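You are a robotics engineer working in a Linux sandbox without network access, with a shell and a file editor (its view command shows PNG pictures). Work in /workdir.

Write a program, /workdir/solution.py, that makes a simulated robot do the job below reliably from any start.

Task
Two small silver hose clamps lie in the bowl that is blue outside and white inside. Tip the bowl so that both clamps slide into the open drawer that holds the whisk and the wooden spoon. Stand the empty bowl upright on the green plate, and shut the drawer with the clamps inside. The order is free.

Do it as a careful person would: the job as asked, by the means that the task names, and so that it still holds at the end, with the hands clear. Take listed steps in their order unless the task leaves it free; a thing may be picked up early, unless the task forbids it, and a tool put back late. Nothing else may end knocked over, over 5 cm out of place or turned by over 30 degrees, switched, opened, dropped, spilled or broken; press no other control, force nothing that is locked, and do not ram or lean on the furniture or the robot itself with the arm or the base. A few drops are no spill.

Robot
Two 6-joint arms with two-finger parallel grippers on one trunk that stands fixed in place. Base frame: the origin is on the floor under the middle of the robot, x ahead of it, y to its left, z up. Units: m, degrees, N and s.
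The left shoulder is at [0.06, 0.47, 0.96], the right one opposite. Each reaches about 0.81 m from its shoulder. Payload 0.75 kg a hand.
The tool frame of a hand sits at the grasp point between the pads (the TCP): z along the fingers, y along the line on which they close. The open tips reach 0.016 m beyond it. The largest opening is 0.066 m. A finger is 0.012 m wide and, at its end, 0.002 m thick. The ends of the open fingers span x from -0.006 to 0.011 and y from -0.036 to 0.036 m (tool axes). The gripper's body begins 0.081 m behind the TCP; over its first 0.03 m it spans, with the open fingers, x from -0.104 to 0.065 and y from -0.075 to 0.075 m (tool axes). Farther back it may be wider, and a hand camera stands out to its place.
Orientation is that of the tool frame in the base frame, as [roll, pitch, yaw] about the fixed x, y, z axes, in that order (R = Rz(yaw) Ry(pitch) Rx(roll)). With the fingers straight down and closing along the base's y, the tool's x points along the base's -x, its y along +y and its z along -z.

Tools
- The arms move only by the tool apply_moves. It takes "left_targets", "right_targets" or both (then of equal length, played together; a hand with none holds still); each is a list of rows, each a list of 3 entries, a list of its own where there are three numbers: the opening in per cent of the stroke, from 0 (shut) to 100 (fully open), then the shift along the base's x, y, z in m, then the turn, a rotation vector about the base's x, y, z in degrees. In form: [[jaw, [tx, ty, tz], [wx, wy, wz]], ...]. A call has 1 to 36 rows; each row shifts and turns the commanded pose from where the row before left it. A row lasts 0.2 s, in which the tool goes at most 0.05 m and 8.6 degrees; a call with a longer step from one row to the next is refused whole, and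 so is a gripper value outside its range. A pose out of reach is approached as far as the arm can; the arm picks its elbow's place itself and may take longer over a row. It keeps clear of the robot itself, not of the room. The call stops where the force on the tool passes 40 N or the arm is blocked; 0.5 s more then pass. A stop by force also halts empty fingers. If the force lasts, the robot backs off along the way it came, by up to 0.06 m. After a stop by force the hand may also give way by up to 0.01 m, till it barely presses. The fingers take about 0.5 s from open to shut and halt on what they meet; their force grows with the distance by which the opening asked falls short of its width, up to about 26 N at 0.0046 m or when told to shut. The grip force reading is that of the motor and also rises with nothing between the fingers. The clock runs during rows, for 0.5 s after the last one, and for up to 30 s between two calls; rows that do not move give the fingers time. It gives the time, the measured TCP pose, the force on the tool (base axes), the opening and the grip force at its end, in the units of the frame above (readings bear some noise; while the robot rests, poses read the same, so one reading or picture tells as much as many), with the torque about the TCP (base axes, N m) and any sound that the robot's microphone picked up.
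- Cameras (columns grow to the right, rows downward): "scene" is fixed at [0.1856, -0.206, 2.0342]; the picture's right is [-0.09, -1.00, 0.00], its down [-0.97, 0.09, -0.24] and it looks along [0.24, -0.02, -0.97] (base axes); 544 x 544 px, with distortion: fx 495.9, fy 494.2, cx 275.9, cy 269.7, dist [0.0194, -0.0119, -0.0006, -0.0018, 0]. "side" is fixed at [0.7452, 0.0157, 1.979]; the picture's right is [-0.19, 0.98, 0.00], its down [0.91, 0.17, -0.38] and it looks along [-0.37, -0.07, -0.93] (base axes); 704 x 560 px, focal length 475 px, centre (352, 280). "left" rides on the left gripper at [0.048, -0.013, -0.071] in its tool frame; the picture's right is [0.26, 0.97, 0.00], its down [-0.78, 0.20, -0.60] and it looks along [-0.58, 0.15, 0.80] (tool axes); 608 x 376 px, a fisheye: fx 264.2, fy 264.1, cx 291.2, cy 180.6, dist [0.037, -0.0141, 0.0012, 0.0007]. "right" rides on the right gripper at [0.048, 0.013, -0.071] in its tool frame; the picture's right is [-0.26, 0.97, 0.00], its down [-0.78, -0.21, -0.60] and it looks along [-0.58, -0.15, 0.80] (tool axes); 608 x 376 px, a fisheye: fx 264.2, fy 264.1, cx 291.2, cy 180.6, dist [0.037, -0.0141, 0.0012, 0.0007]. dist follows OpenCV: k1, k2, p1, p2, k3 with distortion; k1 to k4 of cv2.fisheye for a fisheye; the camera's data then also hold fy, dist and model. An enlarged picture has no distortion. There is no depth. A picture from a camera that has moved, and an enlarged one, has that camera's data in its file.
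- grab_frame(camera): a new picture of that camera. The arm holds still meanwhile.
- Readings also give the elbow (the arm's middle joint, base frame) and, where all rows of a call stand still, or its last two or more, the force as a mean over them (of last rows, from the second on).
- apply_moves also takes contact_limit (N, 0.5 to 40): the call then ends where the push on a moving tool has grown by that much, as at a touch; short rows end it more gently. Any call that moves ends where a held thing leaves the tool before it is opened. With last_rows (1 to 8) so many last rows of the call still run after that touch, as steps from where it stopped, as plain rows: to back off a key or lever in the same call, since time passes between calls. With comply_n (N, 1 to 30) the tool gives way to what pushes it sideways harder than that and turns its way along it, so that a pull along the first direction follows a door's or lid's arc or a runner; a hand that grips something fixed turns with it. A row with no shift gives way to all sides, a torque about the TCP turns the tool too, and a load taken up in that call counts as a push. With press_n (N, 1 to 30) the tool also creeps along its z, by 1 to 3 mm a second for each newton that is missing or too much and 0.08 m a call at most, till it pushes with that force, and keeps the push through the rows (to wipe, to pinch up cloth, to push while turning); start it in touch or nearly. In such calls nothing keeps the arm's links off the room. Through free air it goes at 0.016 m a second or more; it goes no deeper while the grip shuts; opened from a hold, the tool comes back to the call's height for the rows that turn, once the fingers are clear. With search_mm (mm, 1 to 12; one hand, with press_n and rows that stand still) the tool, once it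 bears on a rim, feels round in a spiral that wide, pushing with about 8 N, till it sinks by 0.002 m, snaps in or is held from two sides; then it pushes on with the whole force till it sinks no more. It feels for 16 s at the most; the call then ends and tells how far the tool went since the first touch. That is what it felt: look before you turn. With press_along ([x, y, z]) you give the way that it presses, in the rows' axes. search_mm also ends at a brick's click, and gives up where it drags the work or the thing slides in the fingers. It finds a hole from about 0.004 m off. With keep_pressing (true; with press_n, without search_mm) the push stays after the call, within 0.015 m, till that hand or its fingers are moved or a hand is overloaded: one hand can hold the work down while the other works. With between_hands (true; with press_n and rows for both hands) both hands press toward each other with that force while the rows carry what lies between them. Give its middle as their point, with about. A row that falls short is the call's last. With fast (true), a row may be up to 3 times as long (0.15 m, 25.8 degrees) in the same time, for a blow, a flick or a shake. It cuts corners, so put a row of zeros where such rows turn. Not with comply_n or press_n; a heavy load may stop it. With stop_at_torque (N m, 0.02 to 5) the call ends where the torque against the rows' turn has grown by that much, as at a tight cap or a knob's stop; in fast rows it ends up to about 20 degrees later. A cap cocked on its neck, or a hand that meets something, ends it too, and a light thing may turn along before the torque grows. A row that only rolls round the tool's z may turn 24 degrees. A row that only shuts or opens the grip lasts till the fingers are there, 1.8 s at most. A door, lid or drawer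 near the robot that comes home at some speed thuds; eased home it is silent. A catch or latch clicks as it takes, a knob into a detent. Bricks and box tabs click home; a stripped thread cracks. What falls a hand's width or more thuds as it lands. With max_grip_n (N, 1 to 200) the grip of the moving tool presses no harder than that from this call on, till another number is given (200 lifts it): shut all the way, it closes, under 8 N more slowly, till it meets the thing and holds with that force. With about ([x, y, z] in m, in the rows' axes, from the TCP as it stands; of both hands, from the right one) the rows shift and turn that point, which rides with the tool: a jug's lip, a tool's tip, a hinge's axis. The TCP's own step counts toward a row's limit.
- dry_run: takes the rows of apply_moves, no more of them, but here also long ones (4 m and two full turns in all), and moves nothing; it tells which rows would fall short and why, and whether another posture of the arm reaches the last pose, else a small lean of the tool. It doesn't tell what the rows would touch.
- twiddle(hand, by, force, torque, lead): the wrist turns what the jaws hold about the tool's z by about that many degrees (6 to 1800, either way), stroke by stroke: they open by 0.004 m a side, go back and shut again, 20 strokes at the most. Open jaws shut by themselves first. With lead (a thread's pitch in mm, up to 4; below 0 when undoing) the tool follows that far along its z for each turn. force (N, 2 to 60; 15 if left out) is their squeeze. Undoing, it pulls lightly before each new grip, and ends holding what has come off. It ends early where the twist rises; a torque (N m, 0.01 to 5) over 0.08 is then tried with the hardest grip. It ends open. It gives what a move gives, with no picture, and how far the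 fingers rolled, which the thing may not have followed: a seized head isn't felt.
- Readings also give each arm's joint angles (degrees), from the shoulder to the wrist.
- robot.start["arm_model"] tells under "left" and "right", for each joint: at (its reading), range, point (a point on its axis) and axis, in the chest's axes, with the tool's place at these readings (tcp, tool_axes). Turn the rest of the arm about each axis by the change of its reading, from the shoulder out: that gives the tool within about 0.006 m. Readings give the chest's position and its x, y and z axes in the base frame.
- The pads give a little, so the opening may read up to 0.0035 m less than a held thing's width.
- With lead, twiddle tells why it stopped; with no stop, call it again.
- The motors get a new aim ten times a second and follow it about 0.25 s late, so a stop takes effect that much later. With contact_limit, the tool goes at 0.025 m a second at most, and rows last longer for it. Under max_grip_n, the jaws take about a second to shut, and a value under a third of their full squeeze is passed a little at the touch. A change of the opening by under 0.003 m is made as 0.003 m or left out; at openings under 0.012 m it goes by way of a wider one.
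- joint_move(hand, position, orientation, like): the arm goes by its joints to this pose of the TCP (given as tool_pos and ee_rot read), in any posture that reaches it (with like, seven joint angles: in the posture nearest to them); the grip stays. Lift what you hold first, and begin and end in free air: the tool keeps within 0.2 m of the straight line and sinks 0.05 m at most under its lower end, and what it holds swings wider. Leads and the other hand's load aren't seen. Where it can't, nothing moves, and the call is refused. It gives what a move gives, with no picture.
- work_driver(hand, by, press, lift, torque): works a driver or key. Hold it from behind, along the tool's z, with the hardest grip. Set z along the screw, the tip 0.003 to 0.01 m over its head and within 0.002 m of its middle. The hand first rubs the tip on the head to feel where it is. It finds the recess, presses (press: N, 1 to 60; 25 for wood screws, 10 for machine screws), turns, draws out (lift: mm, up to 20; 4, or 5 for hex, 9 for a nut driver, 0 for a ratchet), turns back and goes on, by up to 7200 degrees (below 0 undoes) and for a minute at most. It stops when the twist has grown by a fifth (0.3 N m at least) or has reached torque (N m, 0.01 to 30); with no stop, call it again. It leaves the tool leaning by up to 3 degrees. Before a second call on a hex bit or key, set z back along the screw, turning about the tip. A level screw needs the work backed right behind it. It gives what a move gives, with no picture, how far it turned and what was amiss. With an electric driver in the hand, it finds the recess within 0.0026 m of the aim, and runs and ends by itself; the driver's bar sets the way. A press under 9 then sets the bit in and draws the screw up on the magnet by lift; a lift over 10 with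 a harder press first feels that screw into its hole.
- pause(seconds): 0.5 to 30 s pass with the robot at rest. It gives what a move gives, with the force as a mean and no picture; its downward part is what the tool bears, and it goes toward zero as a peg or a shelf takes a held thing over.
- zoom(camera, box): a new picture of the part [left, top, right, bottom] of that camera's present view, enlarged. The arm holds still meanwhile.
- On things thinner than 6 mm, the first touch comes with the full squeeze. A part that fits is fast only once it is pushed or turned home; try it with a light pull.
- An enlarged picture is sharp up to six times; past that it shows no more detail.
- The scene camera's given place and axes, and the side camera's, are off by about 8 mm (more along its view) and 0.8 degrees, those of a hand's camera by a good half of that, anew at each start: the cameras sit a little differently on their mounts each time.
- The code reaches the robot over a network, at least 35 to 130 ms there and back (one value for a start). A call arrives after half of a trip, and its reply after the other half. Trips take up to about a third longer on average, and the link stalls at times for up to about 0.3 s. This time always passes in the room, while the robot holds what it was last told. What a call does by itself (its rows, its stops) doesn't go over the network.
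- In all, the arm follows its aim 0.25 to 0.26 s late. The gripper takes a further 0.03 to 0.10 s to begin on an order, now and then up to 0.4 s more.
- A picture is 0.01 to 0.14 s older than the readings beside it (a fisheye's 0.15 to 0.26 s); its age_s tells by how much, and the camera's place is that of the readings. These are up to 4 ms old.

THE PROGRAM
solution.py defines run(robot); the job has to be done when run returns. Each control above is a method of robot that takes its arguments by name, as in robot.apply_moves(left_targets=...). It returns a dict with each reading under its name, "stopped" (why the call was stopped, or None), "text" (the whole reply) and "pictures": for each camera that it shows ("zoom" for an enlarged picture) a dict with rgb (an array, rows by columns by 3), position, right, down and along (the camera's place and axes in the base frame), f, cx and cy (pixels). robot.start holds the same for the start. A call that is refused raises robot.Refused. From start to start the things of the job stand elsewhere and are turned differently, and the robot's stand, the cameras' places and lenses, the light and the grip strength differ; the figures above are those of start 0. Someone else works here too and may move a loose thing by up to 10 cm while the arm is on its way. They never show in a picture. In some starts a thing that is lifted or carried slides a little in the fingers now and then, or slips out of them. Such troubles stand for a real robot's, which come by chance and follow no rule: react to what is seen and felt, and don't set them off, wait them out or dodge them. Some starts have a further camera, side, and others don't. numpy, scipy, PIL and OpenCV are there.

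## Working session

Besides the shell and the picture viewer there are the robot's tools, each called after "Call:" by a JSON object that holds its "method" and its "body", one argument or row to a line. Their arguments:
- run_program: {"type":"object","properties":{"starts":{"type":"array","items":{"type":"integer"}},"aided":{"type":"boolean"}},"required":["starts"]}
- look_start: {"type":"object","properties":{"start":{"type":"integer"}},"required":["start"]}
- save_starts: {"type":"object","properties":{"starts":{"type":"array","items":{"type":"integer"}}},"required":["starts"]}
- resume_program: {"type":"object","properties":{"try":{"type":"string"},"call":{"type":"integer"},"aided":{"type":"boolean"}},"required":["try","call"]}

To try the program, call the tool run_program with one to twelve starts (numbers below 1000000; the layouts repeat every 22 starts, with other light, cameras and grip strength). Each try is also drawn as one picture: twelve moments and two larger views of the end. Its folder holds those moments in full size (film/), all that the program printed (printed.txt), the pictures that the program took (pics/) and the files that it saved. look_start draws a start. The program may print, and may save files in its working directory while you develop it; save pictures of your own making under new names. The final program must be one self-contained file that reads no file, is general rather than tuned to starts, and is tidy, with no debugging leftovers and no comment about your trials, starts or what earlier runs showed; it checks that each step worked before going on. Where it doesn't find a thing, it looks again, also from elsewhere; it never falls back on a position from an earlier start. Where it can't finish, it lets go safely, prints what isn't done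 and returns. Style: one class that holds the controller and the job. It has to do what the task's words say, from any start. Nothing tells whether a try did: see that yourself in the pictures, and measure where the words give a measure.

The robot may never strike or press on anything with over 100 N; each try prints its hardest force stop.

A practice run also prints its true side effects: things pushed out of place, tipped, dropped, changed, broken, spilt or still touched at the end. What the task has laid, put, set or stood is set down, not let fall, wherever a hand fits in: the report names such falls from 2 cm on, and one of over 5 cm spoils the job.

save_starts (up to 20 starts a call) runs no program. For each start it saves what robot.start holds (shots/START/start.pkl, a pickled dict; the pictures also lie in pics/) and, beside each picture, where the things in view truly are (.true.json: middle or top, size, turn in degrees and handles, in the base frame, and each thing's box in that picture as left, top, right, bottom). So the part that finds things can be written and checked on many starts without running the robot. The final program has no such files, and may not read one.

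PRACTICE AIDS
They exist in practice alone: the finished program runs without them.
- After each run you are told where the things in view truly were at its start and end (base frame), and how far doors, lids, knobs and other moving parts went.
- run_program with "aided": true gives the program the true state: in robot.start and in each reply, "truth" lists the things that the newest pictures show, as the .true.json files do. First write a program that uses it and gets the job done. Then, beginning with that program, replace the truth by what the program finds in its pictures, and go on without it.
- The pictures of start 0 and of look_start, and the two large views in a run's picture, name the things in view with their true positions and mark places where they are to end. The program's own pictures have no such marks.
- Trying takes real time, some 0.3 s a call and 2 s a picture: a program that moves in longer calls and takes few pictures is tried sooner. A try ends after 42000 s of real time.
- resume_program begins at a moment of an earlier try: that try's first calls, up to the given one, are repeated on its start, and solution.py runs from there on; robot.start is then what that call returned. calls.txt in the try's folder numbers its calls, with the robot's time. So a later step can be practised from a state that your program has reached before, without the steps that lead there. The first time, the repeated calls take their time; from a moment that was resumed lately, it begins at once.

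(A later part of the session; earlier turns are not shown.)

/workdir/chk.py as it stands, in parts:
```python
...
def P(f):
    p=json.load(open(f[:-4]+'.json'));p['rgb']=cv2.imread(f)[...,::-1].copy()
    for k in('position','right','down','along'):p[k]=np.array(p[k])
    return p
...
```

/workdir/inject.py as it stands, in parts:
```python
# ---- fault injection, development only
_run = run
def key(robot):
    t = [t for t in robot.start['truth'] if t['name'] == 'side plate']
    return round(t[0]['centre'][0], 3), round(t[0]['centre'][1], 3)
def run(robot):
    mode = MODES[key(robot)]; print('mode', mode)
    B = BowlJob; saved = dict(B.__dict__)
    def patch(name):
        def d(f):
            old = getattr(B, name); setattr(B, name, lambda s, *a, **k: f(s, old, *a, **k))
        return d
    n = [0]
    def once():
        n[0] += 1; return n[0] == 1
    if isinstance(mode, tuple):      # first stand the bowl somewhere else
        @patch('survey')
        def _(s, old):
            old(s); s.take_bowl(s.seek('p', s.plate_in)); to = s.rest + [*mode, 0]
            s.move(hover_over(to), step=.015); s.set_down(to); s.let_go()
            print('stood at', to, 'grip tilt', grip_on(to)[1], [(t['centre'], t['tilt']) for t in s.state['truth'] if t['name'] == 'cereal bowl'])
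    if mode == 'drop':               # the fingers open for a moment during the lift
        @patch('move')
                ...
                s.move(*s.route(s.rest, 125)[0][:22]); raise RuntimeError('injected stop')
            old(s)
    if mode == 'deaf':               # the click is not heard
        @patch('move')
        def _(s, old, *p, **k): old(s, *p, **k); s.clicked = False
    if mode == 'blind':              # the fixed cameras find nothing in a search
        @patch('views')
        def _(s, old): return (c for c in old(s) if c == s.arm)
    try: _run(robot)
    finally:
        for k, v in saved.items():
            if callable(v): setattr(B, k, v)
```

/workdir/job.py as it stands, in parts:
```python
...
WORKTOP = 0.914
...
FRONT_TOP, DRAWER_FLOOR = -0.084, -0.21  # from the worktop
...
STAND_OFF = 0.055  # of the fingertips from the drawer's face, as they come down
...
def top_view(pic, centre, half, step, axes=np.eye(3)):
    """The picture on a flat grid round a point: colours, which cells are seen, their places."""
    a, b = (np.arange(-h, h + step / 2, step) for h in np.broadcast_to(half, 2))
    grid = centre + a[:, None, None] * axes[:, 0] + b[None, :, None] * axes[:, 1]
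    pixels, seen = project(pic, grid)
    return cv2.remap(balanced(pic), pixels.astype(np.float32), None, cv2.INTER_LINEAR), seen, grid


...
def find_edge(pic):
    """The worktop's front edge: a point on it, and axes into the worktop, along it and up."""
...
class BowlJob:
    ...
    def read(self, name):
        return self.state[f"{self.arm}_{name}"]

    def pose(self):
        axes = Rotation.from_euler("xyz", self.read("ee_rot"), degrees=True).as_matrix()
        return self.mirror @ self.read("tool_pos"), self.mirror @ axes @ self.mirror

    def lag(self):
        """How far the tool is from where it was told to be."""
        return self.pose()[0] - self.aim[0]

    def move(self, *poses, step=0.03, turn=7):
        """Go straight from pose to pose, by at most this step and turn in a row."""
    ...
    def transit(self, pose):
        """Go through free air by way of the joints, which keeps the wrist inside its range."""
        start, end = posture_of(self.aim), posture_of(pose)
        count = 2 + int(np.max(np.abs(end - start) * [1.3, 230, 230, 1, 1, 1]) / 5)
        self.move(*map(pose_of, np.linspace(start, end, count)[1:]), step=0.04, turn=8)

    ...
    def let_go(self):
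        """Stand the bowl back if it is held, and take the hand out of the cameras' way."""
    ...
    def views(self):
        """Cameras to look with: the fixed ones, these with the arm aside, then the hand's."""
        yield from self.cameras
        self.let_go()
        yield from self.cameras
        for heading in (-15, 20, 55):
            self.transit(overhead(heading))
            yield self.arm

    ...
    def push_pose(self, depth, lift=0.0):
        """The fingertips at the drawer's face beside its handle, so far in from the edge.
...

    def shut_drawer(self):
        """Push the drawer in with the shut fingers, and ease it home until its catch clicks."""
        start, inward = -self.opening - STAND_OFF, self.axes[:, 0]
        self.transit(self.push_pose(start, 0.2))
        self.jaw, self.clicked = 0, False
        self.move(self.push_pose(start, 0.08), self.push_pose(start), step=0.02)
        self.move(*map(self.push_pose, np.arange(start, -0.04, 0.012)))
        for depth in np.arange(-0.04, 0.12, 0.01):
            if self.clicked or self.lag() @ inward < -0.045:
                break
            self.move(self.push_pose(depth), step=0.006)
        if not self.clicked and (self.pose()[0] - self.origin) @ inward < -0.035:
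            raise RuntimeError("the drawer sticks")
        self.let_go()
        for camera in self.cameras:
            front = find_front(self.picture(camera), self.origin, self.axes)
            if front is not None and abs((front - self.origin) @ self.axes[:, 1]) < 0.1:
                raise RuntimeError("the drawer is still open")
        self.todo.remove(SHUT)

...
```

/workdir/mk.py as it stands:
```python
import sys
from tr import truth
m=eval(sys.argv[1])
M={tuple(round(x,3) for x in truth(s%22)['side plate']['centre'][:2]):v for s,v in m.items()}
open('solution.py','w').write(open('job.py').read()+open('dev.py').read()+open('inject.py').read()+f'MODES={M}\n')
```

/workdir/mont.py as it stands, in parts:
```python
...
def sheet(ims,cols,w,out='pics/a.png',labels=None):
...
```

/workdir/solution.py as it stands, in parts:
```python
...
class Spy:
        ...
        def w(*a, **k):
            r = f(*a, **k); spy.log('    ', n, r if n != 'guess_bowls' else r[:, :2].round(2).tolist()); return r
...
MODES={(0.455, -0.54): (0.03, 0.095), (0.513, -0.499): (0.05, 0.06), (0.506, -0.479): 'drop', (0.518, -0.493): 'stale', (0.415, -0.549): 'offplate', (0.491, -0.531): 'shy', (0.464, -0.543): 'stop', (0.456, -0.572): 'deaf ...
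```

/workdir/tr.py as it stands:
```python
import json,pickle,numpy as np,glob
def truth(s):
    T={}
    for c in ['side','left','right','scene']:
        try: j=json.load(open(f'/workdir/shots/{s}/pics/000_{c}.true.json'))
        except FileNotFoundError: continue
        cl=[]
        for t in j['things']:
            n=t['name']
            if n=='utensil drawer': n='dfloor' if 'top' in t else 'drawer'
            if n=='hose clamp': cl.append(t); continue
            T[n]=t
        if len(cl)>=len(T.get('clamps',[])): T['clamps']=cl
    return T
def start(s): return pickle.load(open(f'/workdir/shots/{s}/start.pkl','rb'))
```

```bash
cd /workdir && for s in 100 101 105; do grep -n "shut_drawer" runs/012_start$s/log.txt | cut -c1-230; echo; done; cat t9.py
```

```text
62:44 shut_drawer/transit 75.0 [0.267 0.043 1.011] lag [ 0 -4 -5] D0.528 [ 65  24  70   8  65 -68] F [ -8 -18  -3] gap 0.066 0.0  
63:45 shut_drawer 77.7 [0.27  0.046 0.811] lag [-3 -3 -3] D0.527 [ 63  45  70  16  58 -79] F [ -6 -10   3] gap 0.0 24.6  
64:46 shut_drawer 84.7 [ 0.518 -0.206  0.802] lag [-8  7 -4] D0.521 [ 51  58  72 -68  80 -52] F [-10  -7   6] gap 0.0 25.1  
65:47 shut_drawer 85.7 [ 0.524 -0.212  0.802] lag [-7  7 -4] D0.521 [ 50  58  73 -68  80 -51] F [2 9 1] gap 0.0 25.5  
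66:48 shut_drawer 86.8 [ 0.531 -0.22   0.802] lag [-7  6 -4] D0.520 [ 49  58  73 -69  79 -51] F [ 3 11  1] gap 0.0 25.2  
67:49 shut_drawer 87.8 [ 0.538 -0.227  0.802] lag [-7  6 -6] D0.519 [ 48  58  73 -70  78 -52] F [ 3 12  0] gap 0.0 25.4  
68:50 shut_drawer 88.8 [ 0.545 -0.234  0.802] lag [-6  5 -6] D0.519 [ 47  58  73 -71  77 -52] F [ 3 11  0] gap 0.0 25.1  
69:51 shut_drawer 89.9 [ 0.552 -0.241  0.802] lag [-5  0 -8] D0.519 [ 45  58  74 -72  76 -52] F [ 5  6 -1] gap 0.0 25.3  
70:52 shut_drawer 90.9 [ 0.559 -0.248  0.802] lag [-6 -1 -8] D0.518 [ 44  58  74 -72  76 -52] F [ 3  8 -1] gap 0.0 25.2  ['heard: click']
71:53 shut_drawer/let_go 92.7 [ 0.507 -0.195  0.832] lag [ -5  -9 -26] D0.517 [ 52  56  74 -67  82 -53] F [-1 -2 -8] gap 0.036 0.1  
72:54 shut_drawer/let_go 95.2 [ 0.491 -0.215  1.084] lag [  2   1 -22] D0.530 [ 52  30  69 -66  95 -81] F [ 1  0 -9] gap 0.036 0.0  
73:55 shut_drawer/let_go/transit 101.2 [ 0.221 -0.662  1.15 ] lag [ 2 -4 -7] D0.463 [-51 -17  92   0 107 -51] F [ 2 -2 -6] gap 0.066 0.0  
74:56 shut_drawer scene
76:57 shut_drawer side

55:39 shut_drawer/transit 67.0 [0.263 0.043 1.011] lag [ 0 -7 -7] D0.522 [ 66  23  72   7  63 -68] F [ -8 -19  -5] gap 0.066 0.1  
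56:40 shut_drawer 69.6 [0.266 0.046 0.811] lag [-6 -5 -3] D0.524 [ 64  45  71  16  58 -78] F [ -8 -16   4] gap 0.0 19.4  
57:41 shut_drawer 76.6 [ 0.516 -0.203  0.802] lag [-9  6 -2] D0.516 [ 52  57  75 -69  79 -50] F [0 9 3] gap 0.0 19.0  
58:42 shut_drawer 77.4 [ 0.518 -0.205  0.802] lag [-9  6 -3] D0.515 [ 52  57  75 -69  79 -50] F [ 2 10  2] gap 0.0 18.7  
59:43 shut_drawer 78.4 [ 0.526 -0.212  0.802] lag [-9  6 -3] D0.515 [ 50  57  75 -70  78 -50] F [ 3 12  3] gap 0.0 19.2  
60:44 shut_drawer 79.4 [ 0.533 -0.219  0.802] lag [-9  5 -3] D0.514 [ 49  57  75 -71  77 -50] F [ 4 12  0] gap 0.0 18.5  
61:45 shut_drawer 80.3 [ 0.54  -0.226  0.802] lag [-8  5 -3] D0.514 [ 48  57  75 -72  77 -50] F [ 2 11  1] gap 0.0 19.2  
62:46 shut_drawer 81.3 [ 0.547 -0.233  0.802] lag [-8  5 -4] D0.513 [ 47  57  75 -72  76 -51] F [ 5 12  0] gap 0.0 19.0  
63:47 shut_drawer 82.3 [ 0.554 -0.24   0.802] lag [-6 -1 -5] D0.513 [ 45  57  76 -73  75 -51] F [6 7 1] gap 0.0 18.9  ['heard: click']
64:48 shut_drawer/let_go 84.1 [ 0.501 -0.188  0.832] lag [ -7 -10 -25] D0.513 [ 53  56  76 -68  82 -52] F [-1 -4 -8] gap 0.036 0.2  
65:49 shut_drawer/let_go 86.5 [ 0.486 -0.208  1.084] lag [  1   3 -26] D0.527 [ 53  30  70 -66  94 -80] F [-1 -2 -9] gap 0.036 0.0  
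66:50 shut_drawer/let_go/transit 92.5 [ 0.221 -0.662  1.15 ] lag [ 1 -1 -6] D0.462 [-50 -17  92   0 107 -50] F [  1   0 -10] gap 0.066 0.1  
67:51 shut_drawer scene
69:52 shut_drawer side

62:44 shut_drawer/transit 72.2 [0.288 0.016 1.011] lag [ 0 -7 -5] D0.527 [ 60  23  70  12  70 -76] F [-10 -18  -5] gap 0.0659 0.1  
63:45 shut_drawer 74.7 [0.291 0.019 0.811] lag [-5 -6 -3] D0.526 [ 59  45  71  17  63 -84] F [ -8 -13   3] gap 0.0 23.1  
64:46 shut_drawer 81.5 [ 0.537 -0.217  0.802] lag [-9  6 -2] D0.517 [ 49  56  74 -70  77 -52] F [-10  -6   5] gap 0.0 23.6  
65:47 shut_drawer 82.4 [ 0.542 -0.222  0.802] lag [-8  5 -2] D0.517 [ 48  57  74 -71  76 -52] F [-12  -5   6] gap 0.0 23.7  
66:48 shut_drawer 83.4 [ 0.549 -0.229  0.802] lag [-9  6 -2] D0.517 [ 47  57  74 -71  76 -52] F [-10  -4   6] gap 0.0 23.3  
67:49 shut_drawer 84.3 [ 0.556 -0.236  0.802] lag [-10   6  -2] D0.517 [ 46  57  74 -72  75 -52] F [-12  -4   6] gap 0.0 23.6  
68:50 shut_drawer 85.3 [ 0.563 -0.243  0.802] lag [-9  6 -2] D0.517 [ 45  57  74 -73  74 -53] F [-14  -6   7] gap 0.0 23.4  
69:51 shut_drawer 86.2 [ 0.571 -0.25   0.802] lag [-9  5 -2] D0.518 [ 44  57  74 -73  74 -53] F [-17  -9   8] gap 0.0 23.6  
70:52 shut_drawer 87.2 [ 0.578 -0.257  0.802] lag [-9  5 -2] D0.518 [ 43  57  74 -74  73 -54] F [-15  -7   7] gap 0.0 24.1  
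71:53 shut_drawer 88.1 [ 0.585 -0.264  0.802] lag [-9  5 -2] D0.518 [ 41  57  73 -75  72 -54] F [-17  -9   7] gap 0.0 23.6  
72:54 shut_drawer 89.1 [ 0.592 -0.271  0.802] lag [-6 -3 -3] D0.520 [ 39  57  73 -75  71 -54] F [-16 -12   7] gap 0.0 23.6  ['heard: click']
73:55 shut_drawer/let_go 90.8 [ 0.539 -0.219  0.832] lag [ -4  -6 -19] D0.516 [ 47  55  75 -70  78 -54] F [ 14  14 -11] gap 0.036 0.2  
74:56 shut_drawer/let_go 93.2 [ 0.524 -0.235  1.084] lag [  3   3 -23] D0.532 [ 48  31  69 -67  89 -83] F [-2 -3 -8] gap 0.036 0.0  
75:57 shut_drawer/let_go/transit 98.9 [ 0.221 -0.662  1.15 ] lag [ 3 -3 -5] D0.464 [-50 -17  91   0 107 -50] F [ 0  0 -9] gap 0.0659 0.1  
76:58 shut_drawer scene
78:59 shut_drawer side

import sys,job,re,glob,numpy as np
from chk import P
src=open('job.py').read().replace("    return centre if 10 * np.sum","    ARC.append(int(10*np.sum(sectors>=3)))\n    return centre if 10 * np.sum")
g={'ARC':[]};exec(src,g)
for r in sorted(glob.glob(f'runs/{sys.argv[1]}_*')):
    log=open(r+'/log.txt').read().split('\n');o=[];Z={'z':iter(sorted(glob.glob(r+'/pics/*zoom.png'))),'h':iter(sorted(glob.glob(r+'/pics/*right.png'))[1:])}
    for i,l in enumerate(log):
        m=re.match(r'(\d+) (zoom|\S+bowl_ahead right)',l)
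        if m:
            f=next(Z['z' if m[2]=='zoom' else 'h']);v=re.findall(r'-?[\d.]+',log[i+1].replace('find_bowl',''))
            if len(v)<3: o.append('None');continue
            g['ARC'].clear();g['find_bowl'](P(f),np.array(v,float),0);o.append(('z' if m[2]=='zoom' else 'h')+str(g['ARC'][0]))
    sd=[(re.search(r'\[ *\S+ +\S+ +(\S+?) *\] lag \[ *\S+ +\S+ +(\S+?)\]',l).groups()) for l in log if 'set_down ' in l]
    home=[int(np.array(re.search(r'lag \[(.*?)\]',l)[1].split(),float)@[-.707,.707,0]) for l in log if re.match(r'\d+ shut_drawer \d',l)]
    print(r[-3:],*o,'| down',[(round((float(a)+float(b)/1000-.964)*1000),int(b)) for a,b in sd],'| lead',home)
```

```bash
cd /workdir && cp job.py job_v2.py && python3 - <<'E'
s=open('job.py').read()
old=s[s.index('    def shut_drawer(self):'):s.index('        self.let_go()\n        for camera in self.cameras:\n            front = find_front')]
new='''    def ease_home(self):
        """Push on in short steps until the catch clicks or the drawer goes no farther."""
        inward = self.axes[:, 0]
        for depth in np.arange(-0.04, 0.12, 0.01):
            reached = (self.pose()[0] - self.origin) @ inward
            if self.clicked or self.lag() @ inward < -0.03:
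                break
            try:
                self.move(self.push_pose(depth), step=0.006)
            except RuntimeError:
                break
        if not self.clicked and reached < -0.035:
            raise RuntimeError("the drawer sticks")

    def shut_drawer(self):
        """Come down before the drawer's face and push it in with the shut fingers."""
        start = -self.opening - STAND_OFF
        self.transit(self.push_pose(start, 0.2))
        self.jaw, self.clicked = 0, False
        self.move(self.push_pose(start, 0.08), self.push_pose(start), step=0.02)
        self.move(*map(self.push_pose, np.arange(start, -0.04, 0.012)))
        self.ease_home()
'''
s=s.replace(old,new)
open('job.py','w').write(s)

s=open('inject.py').read()
s=s.replace("""    return round(t[0]['centre'][0], 3), round(t[0]['centre'][1], 3)""","""    return min(MODES, key=lambda k: np.hypot(k[0] - t[0]['centre'][0], k[1] - t[0]['centre'][1]))""")
s=s.replace("""    try: _run(robot)""","""    if mode == 'mirror': robot = Mirror(robot)
    try: _run(robot)""")
s=s.replace("_run = run\n","""_run = run
class Mirror:
    M = np.diag([1., -1, 1]); SW = {'left': 'right', 'right': 'left'}
    def __init__(s, r): s.r = r; s.Refused = r.Refused; s.start = s.out(r.start)
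    def out(s, L):
        O = {}
        for k, v in L.items():
            a = k.split('_')[0]
            if a in s.SW:
                if k.endswith(('tool_pos', 'wrist_force')): v = (s.M @ v).tolist()
                if k.endswith('ee_rot'): v = [-v[0], v[1], -v[2]]
                k = s.SW[a] + k[len(a):]
            if k == 'pictures':
                v = {s.SW.get(c, c): {**p, **{q: s.M @ p[q] for q in ('position', 'right', 'down', 'along')}} for c, p in v.items()}
            O[k] = v
        return O
    def grab_frame(s, camera): return s.out(s.r.grab_frame(camera=s.SW.get(camera, camera)))
    def zoom(s, camera, box): return s.out(s.r.zoom(camera=s.SW.get(camera, camera), box=box))
    def apply_moves(s, left_targets):
        return s.out(s.r.apply_moves(right_targets=[[j, [t[0], -t[1], t[2]], [-w[0], w[1], -w[2]]] for j, t, w in left_targets]))
""")
open('inject.py','w').write(s)
E
python3 mk.py "{28:'deaf',26:'shy',29:'blind',31:(0.05,0.06),30:'mirror'}" && tail -1 solution.py && python3 -c "import ast;ast.parse(open('/workdir/solution.py').read())"
```

```text
MODES={(0.456, -0.572): 'deaf', (0.491, -0.531): 'shy', (0.478, -0.435): 'blind', (0.513, -0.499): (0.05, 0.06), (0.467, -0.563): 'mirror'}
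```

Call:
{"method": "run_program", "body": {
  "starts": [28,26,29,31,30],
  "aided": true
}}

```text
start 28: the program ran to its end; ended at 108 s after 70 calls; force stops 1, the hardest at 40 N; side effects: none; picture: runs/014_start28/film.png
truly, at the start (base frame, m): cereal bowl middle [0.658, -0.375, 0.948], turned -135.0 degrees; utensil drawer top [0.55, -0.157, 0.701], turned -135.0 degrees; hose clamp middle [0.655, -0.377, 0.928], turned -135.0 degrees; hose clamp middle [0.648, -0.384, 0.928], turned -135.0 degrees; side plate middle [0.456, -0.572, 0.924], turned -154.0 degrees; utensil drawer middle [0.521, -0.128, 0.727], slid to 0.38 (shut 0.0, open 0.42)
truly, at the end (base frame, m): cereal bowl middle [0.455, -0.579, 0.954], turned -163.0 degrees; side plate middle [0.456, -0.572, 0.924], turned -154.0 degrees; utensil drawer middle [0.789, -0.396, 0.727], slid to 0.0 (shut 0.0, open 0.42); mug middle [0.442, -0.909, 0.961], turned -165.0 degrees
truly, parts that move: utensil drawer slides from 0 (shut) to 420 (open) mm: 380 at the start, 0 to 380 on the way, 0 at the end; towel drawer slides from 0 (shut) to 420 (open) mm: 0 at the start, 0 to 0 on the way, 0 at the end
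mode deaf
Done.
t 107.3 maxF 31

start 26: the program ran to its end; ended at 155 s after 83 calls; force stops 0; side effects: none; picture: runs/014_start26/film.png
truly, at the start (base frame, m): cereal bowl middle [0.658, -0.304, 0.948], turned -135.0 degrees; utensil drawer top [0.55, -0.086, 0.701], turned -135.0 degrees; hose clamp middle [0.656, -0.306, 0.928], turned -135.0 degrees; hose clamp middle [0.648, -0.314, 0.928], turned -135.0 degrees; side plate middle [0.492, -0.531, 0.924], turned 133.0 degrees; utensil drawer middle [0.521, -0.057, 0.727], slid to 0.38 (shut 0.0, open 0.42)
truly, at the end (base frame, m): cereal bowl middle [0.49, -0.528, 0.954], turned -161.0 degrees; side plate middle [0.492, -0.531, 0.924], turned 133.0 degrees; utensil drawer middle [0.789, -0.325, 0.727], slid to 0.0 (shut 0.0, open 0.42); mug middle [0.442, -0.838, 0.961], turned -165.0 degrees; teacup middle [0.396, -0.997, 0.945], turned 5.0 degrees; towel drawer middle [0.316, -0.797, 0.725], slid to 0.0 (shut 0.0, open 0.42)
truly, parts that move: utensil drawer slides from 0 (shut) to 420 (open) mm: 380 at the start, 0 to 380 on the way, 0 at the end; towel drawer slides from 0 (shut) to 420 (open) mm: 0 at the start, 0 to 0 on the way, 0 at the end
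mode shy
Trouble: a clamp is still in the bowl.
Done.
t 155.1 maxF 25

start 29: the program ran to its end; ended at 107 s after 54 calls; force stops 0; side effects: none; picture: runs/014_start29/film.png
truly, at the start (base frame, m): cereal bowl middle [0.658, -0.304, 0.948], turned -135.0 degrees; utensil drawer top [0.55, -0.086, 0.701], turned -135.0 degrees; hose clamp middle [0.655, -0.306, 0.928], turned -135.0 degrees; hose clamp middle [0.648, -0.314, 0.928], turned -135.0 degrees; side plate middle [0.478, -0.436, 0.924], turned -141.0 degrees; utensil drawer middle [0.521, -0.057, 0.727], slid to 0.38 (shut 0.0, open 0.42)
truly, at the end (base frame, m): cereal bowl middle [0.658, -0.304, 0.948], turned -135.0 degrees; utensil drawer top [0.55, -0.086, 0.701], turned -135.0 degrees; hose clamp middle [0.655, -0.306, 0.928], turned -135.0 degrees; hose clamp middle [0.648, -0.314, 0.928], turned -135.0 degrees; side plate middle [0.478, -0.436, 0.924], turned -141.0 degrees; utensil drawer middle [0.521, -0.057, 0.727], slid to 0.38 (shut 0.0, open 0.42); mug middle [0.442, -0.838, 0.961], turned -165.0 degrees; teacup middle [0.396, -0.997, 0.945], turned 5.0 degrees
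truly, parts that move: utensil drawer slides from 0 (shut) to 420 (open) mm: 380 at the start, 380 to 380 on the way, 380 at the end
mode blind
Trouble: the open drawer is not to be seen.
Trouble: the open drawer is not to be seen.
Trouble: the open drawer is not to be seen.
Trouble: the open drawer is not to be seen.
Trouble: the open drawer is not to be seen.
Trouble: the open drawer is not to be seen.
Stopped: no success in 6 attempts.
Not done, or not confirmed: clamps into the drawer, bowl onto the plate, drawer shut.
t 106.7 maxF 17

start 31: the program ran to its end; ended at 164 s after 104 calls; force stops 0; side effects: none; picture: runs/014_start31/film.png
truly, at the start (base frame, m): cereal bowl middle [0.693, -0.339, 0.948], turned -135.0 degrees; utensil drawer top [0.586, -0.122, 0.701], turned -135.0 degrees; hose clamp middle [0.691, -0.342, 0.928], turned -135.0 degrees; hose clamp middle [0.683, -0.349, 0.928], turned -135.0 degrees; side plate middle [0.513, -0.498, 0.924], turned -137.0 degrees; utensil drawer middle [0.556, -0.092, 0.727], slid to 0.38 (shut 0.0, open 0.42)
truly, at the end (base frame, m): cereal bowl middle [0.515, -0.496, 0.954], turned -137.0 degrees; side plate middle [0.513, -0.498, 0.924], turned -137.0 degrees; utensil drawer middle [0.825, -0.361, 0.727], slid to -0.0 (shut 0.0, open 0.42); mug middle [0.477, -0.873, 0.961], turned -165.0 degrees
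truly, parts that move: utensil drawer slides from 0 (shut) to 420 (open) mm: 380 at the start, -0 to 380 on the way, -0 at the end; towel drawer slides from 0 (shut) to 420 (open) mm: 0 at the start, 0 to 0 on the way, 0 at the end; supply cupboard door turns from 0 (shut) to 105 (open) degrees: 0 at the start, 0 to 0 on the way, 0 at the end
mode (0.05, 0.06)
Trouble: the bowl slipped as it was lifted.
stood at [ 0.761 -0.27   0.982] grip tilt -20 [([0.76, -0.272, 0.948], 0)]
Done.
t 164.1 maxF 27

start 30: the program ran to its end; ended at 98 s after 53 calls; force stops 0; side effects: none; picture: runs/014_start30/film.png
truly, at the start (base frame, m): cereal bowl middle [0.658, -0.375, 0.948], turned -135.0 degrees; utensil drawer top [0.55, -0.157, 0.701], turned -135.0 degrees; hose clamp middle [0.656, -0.377, 0.928], turned -135.0 degrees; hose clamp middle [0.648, -0.384, 0.928], turned -135.0 degrees; side plate middle [0.467, -0.563, 0.924], turned 72.0 degrees; utensil drawer middle [0.521, -0.127, 0.727], slid to 0.38 (shut 0.0, open 0.42); bottle brush middle [0.446, -0.247, 0.733], turned -45.0 degrees
truly, at the end (base frame, m): cereal bowl middle [0.468, -0.558, 0.954], turned -151.0 degrees; side plate middle [0.467, -0.563, 0.924], turned 72.0 degrees; utensil drawer middle [0.789, -0.396, 0.727], slid to 0.0 (shut 0.0, open 0.42); mug middle [0.442, -0.909, 0.961], turned -165.0 degrees
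truly, parts that move: utensil drawer slides from 0 (shut) to 420 (open) mm: 380 at the start, 0 to 380 on the way, 0 at the end; towel drawer slides from 0 (shut) to 420 (open) mm: 0 at the start, 0 to 0 on the way, 0 at the end
mode mirror
Done.
t 97.6 maxF 21
```

```bash
cd /workdir && sed -n 1,75p runs/014_start31/log.txt | cut -c1-250; echo ....; sed -n 1,50p runs/014_start29/log.txt | cut -c1-200; ls runs/014_start29/pics | head -30
```

```text
1 seek scene
     guess_bowls [[0.69, -0.32], [0.55, -0.06], [0.62, -0.15], [0.37, -0.21]]
2 zoom {'camera': 'scene', 'box': [130, 320, 230, 419]}
     find_bowl [ 0.694 -0.318  0.982]
3 let_go/transit 4.9 [ 0.366 -0.359  1.135] lag [-142 -307   16] D0.469 [-50 -17  90   1 108 -50] F [ 10 -10  10] gap 0.066 0.0  
         [('cere', 0.693, -0.339, 0.948, 0), ('hose', 0.691, -0.342, 0.928, 0), ('hose', 0.683, -0.349, 0.928, 0), ('uten', 0.556, -0.092, 0.727, 0.38)]
4 _/survey/seek scene
     find_front [0.413 0.076 0.83 ]
5 <lambda>/_/survey scene
6 <lambda>/_/survey side
7 <lambda>/_/seek scene
     find_plate [ 0.514 -0.476  0.988]
8 _/take_bowl/seek scene
     guess_bowls [[0.69, -0.32], [0.55, -0.06], [0.62, -0.15], [0.37, -0.21]]
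9 zoom {'camera': 'scene', 'box': [130, 320, 230, 419]}
     find_bowl [ 0.694 -0.319  0.982]
10 _/take_bowl/transit 12.3 [ 0.221 -0.662  1.15 ] lag [337 307 -80] D0.506 [13 11 78 -1 63 90] F [-18  -4  -7] gap 0.066 0.1  
         [('cere', 0.693, -0.339, 0.948, 0), ('hose', 0.691, -0.342, 0.928, 0), ('hose', 0.683, -0.349, 0.928, 0), ('uten', 0.556, -0.092, 0.727, 0.38)]
11 _/take_bowl/bowl_ahead right
     find_bowl [ 0.698 -0.332  0.982]
12 <lambda>/_/take_bowl 13.5 [ 0.562 -0.35   1.073] lag [ 28  -5 -48] D0.510 [12 18 77 -1 57 91] F [-20  -3  -6] gap 0.066 0.0  
         [('cere', 0.693, -0.339, 0.948, 0), ('hose', 0.691, -0.342, 0.928, 0), ('hose', 0.683, -0.349, 0.928, 0), ('uten', 0.556, -0.092, 0.727, 0.38)]
13 _/take_bowl/bowl_ahead right
     find_bowl [ 0.698 -0.335  0.982]
14 <lambda>/_/take_bowl 15.4 [ 0.596 -0.354  1.028] lag [ 31   5 -75] D0.516 [12 28 74 -1 50 91] F [-21  -4  -2] gap 0.053 0.1  
         [('cere', 0.693, -0.339, 0.948, 0), ('hose', 0.691, -0.342, 0.928, 0), ('hose', 0.683, -0.349, 0.928, 0), ('uten', 0.556, -0.092, 0.727, 0.38)]
15 _/take_bowl/settle 16.4 [ 0.634 -0.348  0.958] lag [2 1 0] D0.523 [12 29 72 -1 50 91] F [-24  -5  -4] gap 0.053 0.1  
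         [('cere', 0.693, -0.339, 0.948, 0), ('hose', 0.691, -0.342, 0.928, 0), ('hose', 0.683, -0.349, 0.928, 0), ('uten', 0.556, -0.092, 0.727, 0.38)]
16 _/take_bowl/set_jaw 17.6 [ 0.64  -0.348  0.963] lag [-5  0 -9] D0.524 [12 30 71 -1 51 91] F [-11  -2   1] gap 0.0097 30.0  
         [('cere', 0.703, -0.336, 0.952, 7), ('hose', 0.707, -0.337, 0.933, 7), ('hose', 0.699, -0.344, 0.932, 7), ('uten', 0.556, -0.092, 0.727, 0.38)]
17 <lambda>/_/take_bowl 19.6 [ 0.64  -0.348  0.963] lag [-30  -6  35] D0.526 [12 25 71 -1 60 91] F [ -2   0 -11] gap 0.0211 7.2  
         [('cere', 0.664, -0.343, 0.959, 24), ('hose', 0.661, -0.345, 0.938, 24), ('hose', 0.654, -0.353, 0.942, 24), ('uten', 0.556, -0.092, 0.727, 0.38)]
18 let_go/carry_to 20.4 [ 0.613 -0.353  1.033] lag [ -3  -1 -31] D0.526 [12 24 71 -1 60 91] F [  2   0 -11] gap 0.0102 29.9  
         [('cere', 0.68, -0.341, 0.995, 5), ('hose', 0.698, -0.34, 0.977, 5), ('hose', 0.691, -0.349, 0.976, 5), ('uten', 0.556, -0.092, 0.727, 0.38)]
19 let_go/set_down 21.9 [ 0.613 -0.353  1.033] lag [ 14   3 -55] D0.527 [12 28 70 -1 55 91] F [-21  -5  -7] gap 0.0102 30.2  
         [('cere', 0.698, -0.337, 0.973, 7), ('hose', 0.715, -0.336, 0.955, 7), ('hose', 0.709, -0.345, 0.954, 7), ('uten', 0.556, -0.092, 0.727, 0.38)]
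20 let_go/set_down 23.3 [ 0.634 -0.348  0.988] lag [  0   0 -25] D0.527 [12 30 70 -1 53 91] F [-22  -6  -5] gap 0.0102 30.1  
         [('cere', 0.703, -0.336, 0.958, 6), ('hose', 0.721, -0.335, 0.94, 6), ('hose', 0.714, -0.344, 0.939, 6), ('uten', 0.556, -0.092, 0.727, 0.38)]
21 let_go/set_down 24.1 [ 0.64  -0.347  0.973] lag [ -5  -1 -11] D0.527 [12 30 70 -1 53 91] F [-6 -2  0] gap 0.0102 30.2  
         [('cere', 0.705, -0.335, 0.958, 7), ('hose', 0.723, -0.335, 0.94, 7), ('hose', 0.717, -0.343, 0.939, 7), ('uten', 0.556, -0.092, 0.727, 0.38)]
22 let_go/set_down 24.9 [ 0.64  -0.347  0.969] lag [-4 -1 -8] D0.526 [12 30 71 -1 52 91] F [4 1 4] gap 0.0102 29.8  
         [('cere', 0.707, -0.335, 0.957, 7), ('hose', 0.724, -0.334, 0.939, 7), ('hose', 0.718, -0.343, 0.938, 7), ('uten', 0.556, -0.092, 0.727, 0.38)]
23 let_go/set_down 25.7 [ 0.64  -0.347  0.965] lag [-4 -1 -8] D0.525 [12 30 71 -1 51 91] F [5 1 4] gap 0.0102 30.0  
         [('cere', 0.706, -0.335, 0.954, 7), ('hose', 0.724, -0.334, 0.936, 8), ('hose', 0.717, -0.343, 0.935, 8), ('uten', 0.556, -0.092, 0.727, 0.38)]
24 let_go/set_down 26.5 [ 0.64  -0.347  0.961] lag [-3 -1 -6] D0.524 [12 30 71 -1 50 91] F [3 0 5] gap 0.0102 29.3  
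         [('cere', 0.707, -0.335, 0.952, 8), ('hose', 0.725, -0.334, 0.935, 8), ('hose', 0.718, -0.343, 0.933, 8), ('uten', 0.556, -0.092, 0.727, 0.38)]
25 let_go/set_down/set_jaw 27.5 [ 0.64  -0.347  0.957] lag [-3 -1 -2] D0.524 [12 30 71 -1 50 91] F [-5 -2  2] gap 0.0362 0.0  
         [('cere', 0.712, -0.334, 0.948, 0), ('hose', 0.727, -0.334, 0.928, 0), ('hose', 0.72, -0.342, 0.928, 0), ('uten', 0.556, -0.092, 0.727, 0.38)]
26 let_go 29.3 [ 0.64  -0.347  0.957] lag [-35  -9  50] D0.518 [12 22 74 -1 57 91] F [23  4  3] gap 0.0362 0.1  
         [('cere', 0.707, -0.336, 0.948, 0), ('hose', 0.721, -0.335, 0.928, 0), ('hose', 0.715, -0.344, 0.928, 0), ('uten', 0.556, -0.092, 0.727, 0.38)]
27 let_go 30.3 [ 0.602 -0.355  1.027] lag [-17  -5  32] D0.528 [12 18 70 -1 66 91] F [ -1  -1 -10] gap 0.0362 0.2  
         [('cere', 0.707, -0.336, 0.948, 0), ('hose', 0.721, -0.335, 0.928, 0), ('hose', 0.715, -0.344, 0.928, 0), ('uten', 0.556, -0.092, 0.727, 0.38)]
28 let_go/transit 36.6 [ 0.583 -0.359  1.084] lag [-359 -306   65] D0.467 [-51 -17  90   1 107 -50] F [  9 -10   8] gap 0.066 0.2  
         [('cere', 0.707, -0.336, 0.948, 0), ('hose', 0.721, -0.335, 0.928, 0), ('hose', 0.715, -0.344, 0.928, 0), ('uten', 0.556, -0.092, 0.727, 0.38)]
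29 _/survey/seek scene
     find_front [0.412 0.075 0.83 ]
30 <lambda>/_/survey scene
31 <lambda>/_/survey side
32 <lambda>/_/seek scene
     find_plate [ 0.514 -0.476  0.988]
33 _/take_bowl/seek scene
     guess_bowls [[0.7, -0.32], [0.55, -0.06], [0.62, -0.15], [0.37, 0.1]]
34 zoom {'camera': 'scene', 'box': [132, 325, 231, 424]}
     find_bowl [ 0.707 -0.316  0.982]
35 _/take_bowl/transit 44.2 [ 0.221 -0.662  1.15 ] lag [350 311 -81] D0.511 [14 13 76 -1 61 91] F [-16  -4  -6] gap 0.066 0.3  
         [('cere', 0.707, -0.336, 0.948, 0), ('hose', 0.721, -0.335, 0.928, 0), ('hose', 0.715, -0.344, 0.928, 0), ('uten', 0.556, -0.092, 0.727, 0.38)]
36 _/take_bowl/bowl_ahead right
     find_bowl [ 0.712 -0.329  0.982]
37 <lambda>/_/take_bowl 45.3 [ 0.575 -0.347  1.073] lag [ 27  -4 -50] D0.512 [13 19 76 -1 55 91] F [-17  -4  -4] gap 0.066 0.0  
         [('cere', 0.707, -0.336, 0.948, 0), ('hose', 0.721, -0.335, 0.928, 0), ('hose', 0.715, -0.344, 0.928, 0), ('uten', 0.556, -0.092, 0.727, 0.38)]
38 _/take_bowl/bowl_ahead right
     find_bowl [ 0.711 -0.33   0.982]
39 <lambda>/_/take_bowl 47.2 [ 0.607 -0.351  1.027] lag [ 33   8 -73] D0.521 [13 30 73 -1 48 92] F [-21  -5  -2] gap 0.053 0.1  
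         [('cere', 0.707, -0.336, 0.948, 0), ('hose', 0.721, -0.335, 0.928, 0), ('hose', 0.715, -0.344, 0.928, 0), ('uten', 0.556, -0.092, 0.727, 0.38)]
40 _/take_bowl/settle 48.3 [ 0.647 -0.344  0.958] lag [2 1 1] D0.530 [12 31 69 -1 49 91] F [-23  -5  -5] gap 0.053 0.1  
....
1 views/let_go/transit 5.3 [ 0.304 -0.287  1.159] lag [ -82 -378  -10] D0.468 [-51 -17  90   1 108 -51] F [ 8 -9 10] gap 0.066 0.1  
         [('cere', 0.658, -0.304, 0.948, 0), ('hose', 0.655, -0.306, 0.928, 0), ('hose', 0.648, -0.314, 0.928, 0), ('uten', 0.521, -0.057, 0.727, 0.38)]
2 <genexpr>/views/transit 8.0 [ 0.221 -0.662  1.15 ] lag [ 82 121  -2] D0.465 [-17 -17  91   1 107 -17] F [12 -4 11] gap 0.066 0.1  
         [('cere', 0.658, -0.304, 0.948, 0), ('hose', 0.655, -0.306, 0.928, 0), ('hose', 0.648, -0.314, 0.928, 0), ('uten', 0.521, -0.057, 0.727, 0.38)]
3 seek right
     guess_bowls [[1.1, -0.28], [1.04, -0.29], [1.1, -0.33], [0.99, -0.77]]
4 zoom {'camera': 'right', 'box': [400, 297, 476, 372]}
     find_bowl None
5 zoom {'camera': 'right', 'box': [400, 288, 481, 368]}
     find_bowl None
6 zoom {'camera': 'right', 'box': [384, 301, 460, 376]}
     find_bowl None
7 zoom {'camera': 'right', 'box': [230, 310, 315, 376]}
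     find_bowl None
8 <genexpr>/views/transit 11.7 [ 0.301 -0.535  1.15 ] lag [ -4 150  -2] D0.464 [ 20 -18  91   1 107  19] F [8 2 5] gap 0.066 0.0  
         [('cere', 0.658, -0.304, 0.948, 0), ('hose', 0.655, -0.306, 0.928, 0), ('hose', 0.648, -0.314, 0.928, 0), ('uten', 0.521, -0.057, 0.727, 0.38)]
9 seek right
     guess_bowls [[1.1, -0.24], [0.64, -0.29], [1.08, -0.17], [1.1, -0.11]]
10 zoom {'camera': 'right', 'box': [364, 307, 441, 376]}
     find_bowl None
11 zoom {'camera': 'right', 'box': [325, 194, 473, 343]}
     find_bowl [ 0.649 -0.287  0.982]
12 let_go/transit 16.9 [ 0.295 -0.384  1.15 ] lag [ -74 -276    1] D0.465 [-50 -18  91   1 108 -50] F [ -6   9 -12] gap 0.066 0.1  
         [('cere', 0.658, -0.304, 0.948, 0), ('hose', 0.655, -0.306, 0.928, 0), ('hose', 0.648, -0.314, 0.928, 0), ('uten', 0.521, -0.057, 0.727, 0.38)]
13 <genexpr>/views/transit 19.6 [ 0.221 -0.662  1.15 ] lag [ 82 125  -1] D0.464 [-16 -18  91   1 107 -16] F [ 8 -2 10] gap 0.066 0.0  
         [('cere', 0.658, -0.304, 0.948, 0), ('hose', 0.655, -0.306, 0.928, 0), ('hose', 0.648, -0.314, 0.928, 0), ('uten', 0.521, -0.057, 0.727, 0.38)]
14 survey/seek right
     find_front None
15 <genexpr>/views/transit 22.5 [ 0.301 -0.535  1.15 ] lag [ -5 150  -2] D0.464 [ 20 -18  91   0 107  20] F [ 3  0 -4] gap 0.066 0.1  
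         [('cere', 0.658, -0.304, 0.948, 0), ('hose', 0.655, -0.306, 0.928, 0), ('hose', 0.648, -0.314, 0.928, 0), ('uten', 0.521, -0.057, 0.727, 0.38)]
16 survey/seek right
     find_front None
17 <genexpr>/views/transit 25.4 [ 0.295 -0.384  1.15 ] lag [-91 120  -2] D0.463 [ 55 -18  91   0 107  55] F [6 6 8] gap 0.066 0.1  
         [('cere', 0.658, -0.304, 0.948, 0), ('hose', 0.655, -0.306, 0.928, 0), ('hose', 0.648, -0.314, 0.928, 0), ('uten', 0.521, -0.057, 0.727, 0.38)]
18 survey/seek right
     find_front None
19 let_go/transit 31.9 [ 0.203 -0.265  1.15 ] lag [  14 -396    1] D0.464 [-51 -18  91   1 108 -51] F [ -6   9 -13] gap 0.066 0.1  
         [('cere', 0.658, -0.304, 0.948, 0), ('hose', 0.655, -0.306, 0.928, 0), ('hose', 0.648, -0.314, 0.928, 0), ('uten', 0.521, -0.057, 0.727, 0.38)]
20 <genexpr>/views/transit 34.6 [ 0.221 -0.662  1.15 ] lag [ 79 124   2] D0.465 [-16 -18  91   1 108 -16] F [ 2 -2  1] gap 0.066 0.0  
         [('cere', 0.658, -0.304, 0.948, 0), ('hose', 0.655, -0.306, 0.928, 0), ('hose', 0.648, -0.314, 0.928, 0), ('uten', 0.521, -0.057, 0.727, 0.38)]
21 survey/seek right
     find_front None
22 <genexpr>/views/transit 37.5 [ 0.301 -0.535  1.15 ] lag [ -5 150   1] D0.465 [ 20 -18  91   0 107  20] F [ 9  2 11] gap 0.066 0.2  
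         [('cere', 0.658, -0.304, 0.948, 0), ('hose', 0.655, -0.306, 0.928, 0), ('hose', 0.648, -0.314, 0.928, 0), ('uten', 0.521, -0.057, 0.727, 0.38)]
23 survey/seek right
     find_front None
24 <genexpr>/views/transit 40.4 [ 0.295 -0.384  1.15 ] lag [-92 121  -2] D0.463 [ 55 -18  92   0 106  55] F [ 7  7 10] gap 0.066 0.0  
         [('cere', 0.658, -0.304, 0.948, 0), ('hose', 0.655, -0.306, 0.928, 0), ('hose', 0.648, -0.314, 0.928, 0), ('uten', 0.521, -0.057, 0.727, 0.38)]
25 survey/seek right
     find_front None
000_left.json
000_left.png
000_right.json
000_right.png
000_scene.json
000_scene.png
000_side.json
000_side.png
004_right.json
004_right.png
005_zoom.json
005_zoom.png
006_zoom.json
006_zoom.png
007_zoom.json
007_zoom.png
008_zoom.json
008_zoom.png
011_right.json
011_right.png
012_zoom.json
012_zoom.png
013_zoom.json
013_zoom.png
017_right.json
017_right.png
020_right.json
020_right.png
022_right.json
022_right.png
```

View /workdir/runs/014_start31/film.png

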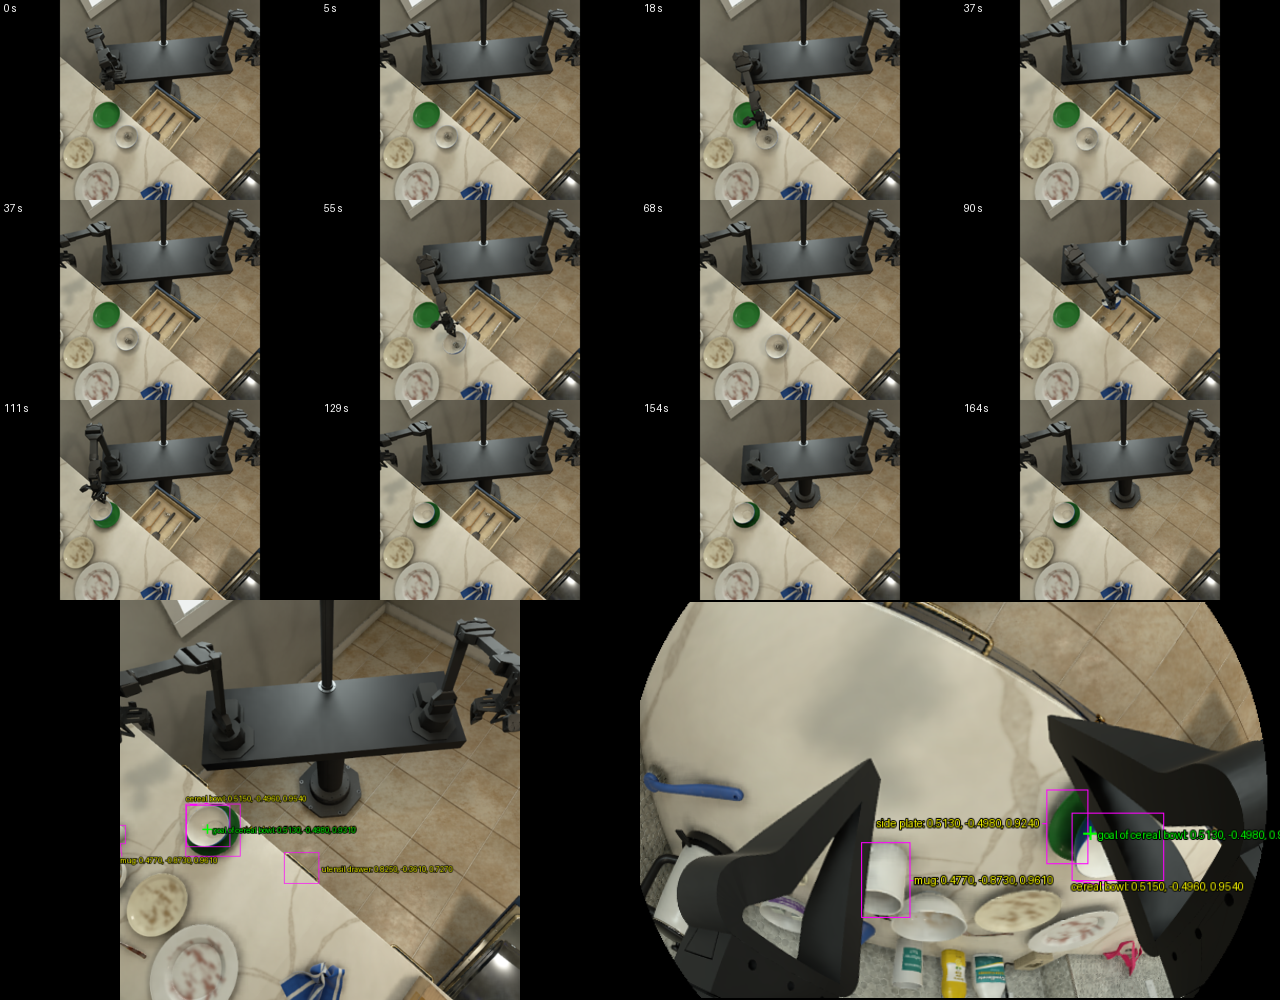

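```bash
cd /workdir && cat mont.py && python3 - <<'E'
from chk import *
ims=[];L=[]
for n in ('017','020','022'):
    p=P(f'runs/014_start29/pics/{n}_right.png'); ims.append(p['rgb']);L.append(n)
for n in ('017','020','022'):
    p=P(f'runs/014_start29/pics/{n}_right.png')
    e=find_edge(p);print(n,e if e is None else (e[0].round(3),e[1][:,0].round(3)))
    rgb,seen,g=top_view(p,np.array([.5,-.2,WORKTOP+FRONT_TOP]),(.5,.6),.002)
    ims.append((np.clip(rgb*seen[...,None],0,1)*255).astype(np.uint8));L.append(n)
sheet(ims,3,520,labels=L)
E
```

```text
import sys,pickle,glob,numpy as np,cv2
def load(f):
    d=pickle.load(open(f,'rb'));return list(d['o']['pictures'].values())[0],d
def sheet(ims,cols,w,out='pics/a.png',labels=None):
    t=[]
    for i,a in enumerate(ims):
        a=cv2.resize(np.ascontiguousarray(a),(w,int(a.shape[0]*w/a.shape[1])),interpolation=cv2.INTER_AREA)
        if labels: cv2.putText(a,str(labels[i]),(4,14),0,.45,(255,0,0),1)
        t.append(a)
    rows=[]
    for i in range(0,len(t),cols):
        r=t[i:i+cols];h=max(a.shape[0] for a in r);R=np.zeros((h,w*cols,3),np.uint8)
        for j,a in enumerate(r):R[:a.shape[0],j*w:(j+1)*w]=a
        rows.append(R)
    cv2.imwrite(out,np.vstack(rows)[...,::-1])
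if __name__=='__main__':
    r=sys.argv[1];ims=[];L=[]
    for n in sys.argv[4:]:
        f=glob.glob(f'{r}/x{int(n):02d}_*.pkl')[0];ims.append(load(f)[0]['rgb']);L.append(n)
    sheet(ims,int(sys.argv[2]),int(sys.argv[3]),labels=L)
017 (array([ 0.928, -0.248,  0.914]), array([ 0.365, -0.931,  0.   ]))
020 (array([ 0.842, -0.13 ,  0.914]), array([ 0.364, -0.931,  0.   ]))
022 (array([0.902, 0.049, 0.914]), array([ 0.363, -0.932,  0.   ]))
```

View /workdir/pics/a.png

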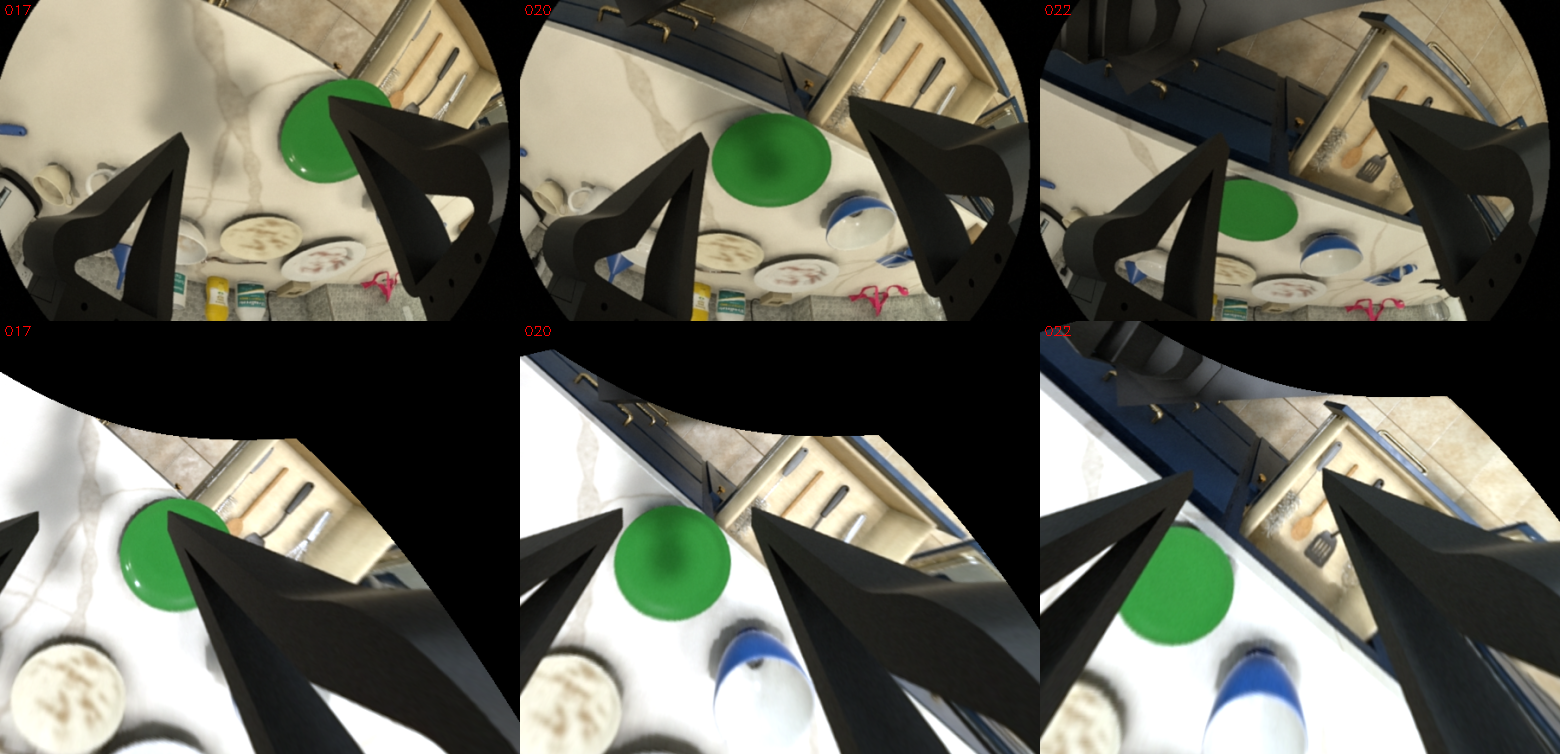

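```bash
cd /workdir && cp job.py solution.py && python3 -m pyflakes solution.py 2>&1 | head; awk 'length>100' solution.py | wc -l; python3 - <<'E'
from tr import *
print({tuple(np.round(start(s)['chest position'],2)) for s in range(40)})
E
md5sum solution.py
```

```text
python3.13: No module named pyflakes
0
{(np.float64(-0.0), np.float64(-0.0), np.float64(0.96))}
54c24c3d714a1765b3a42ff3bb769014  solution.py
```

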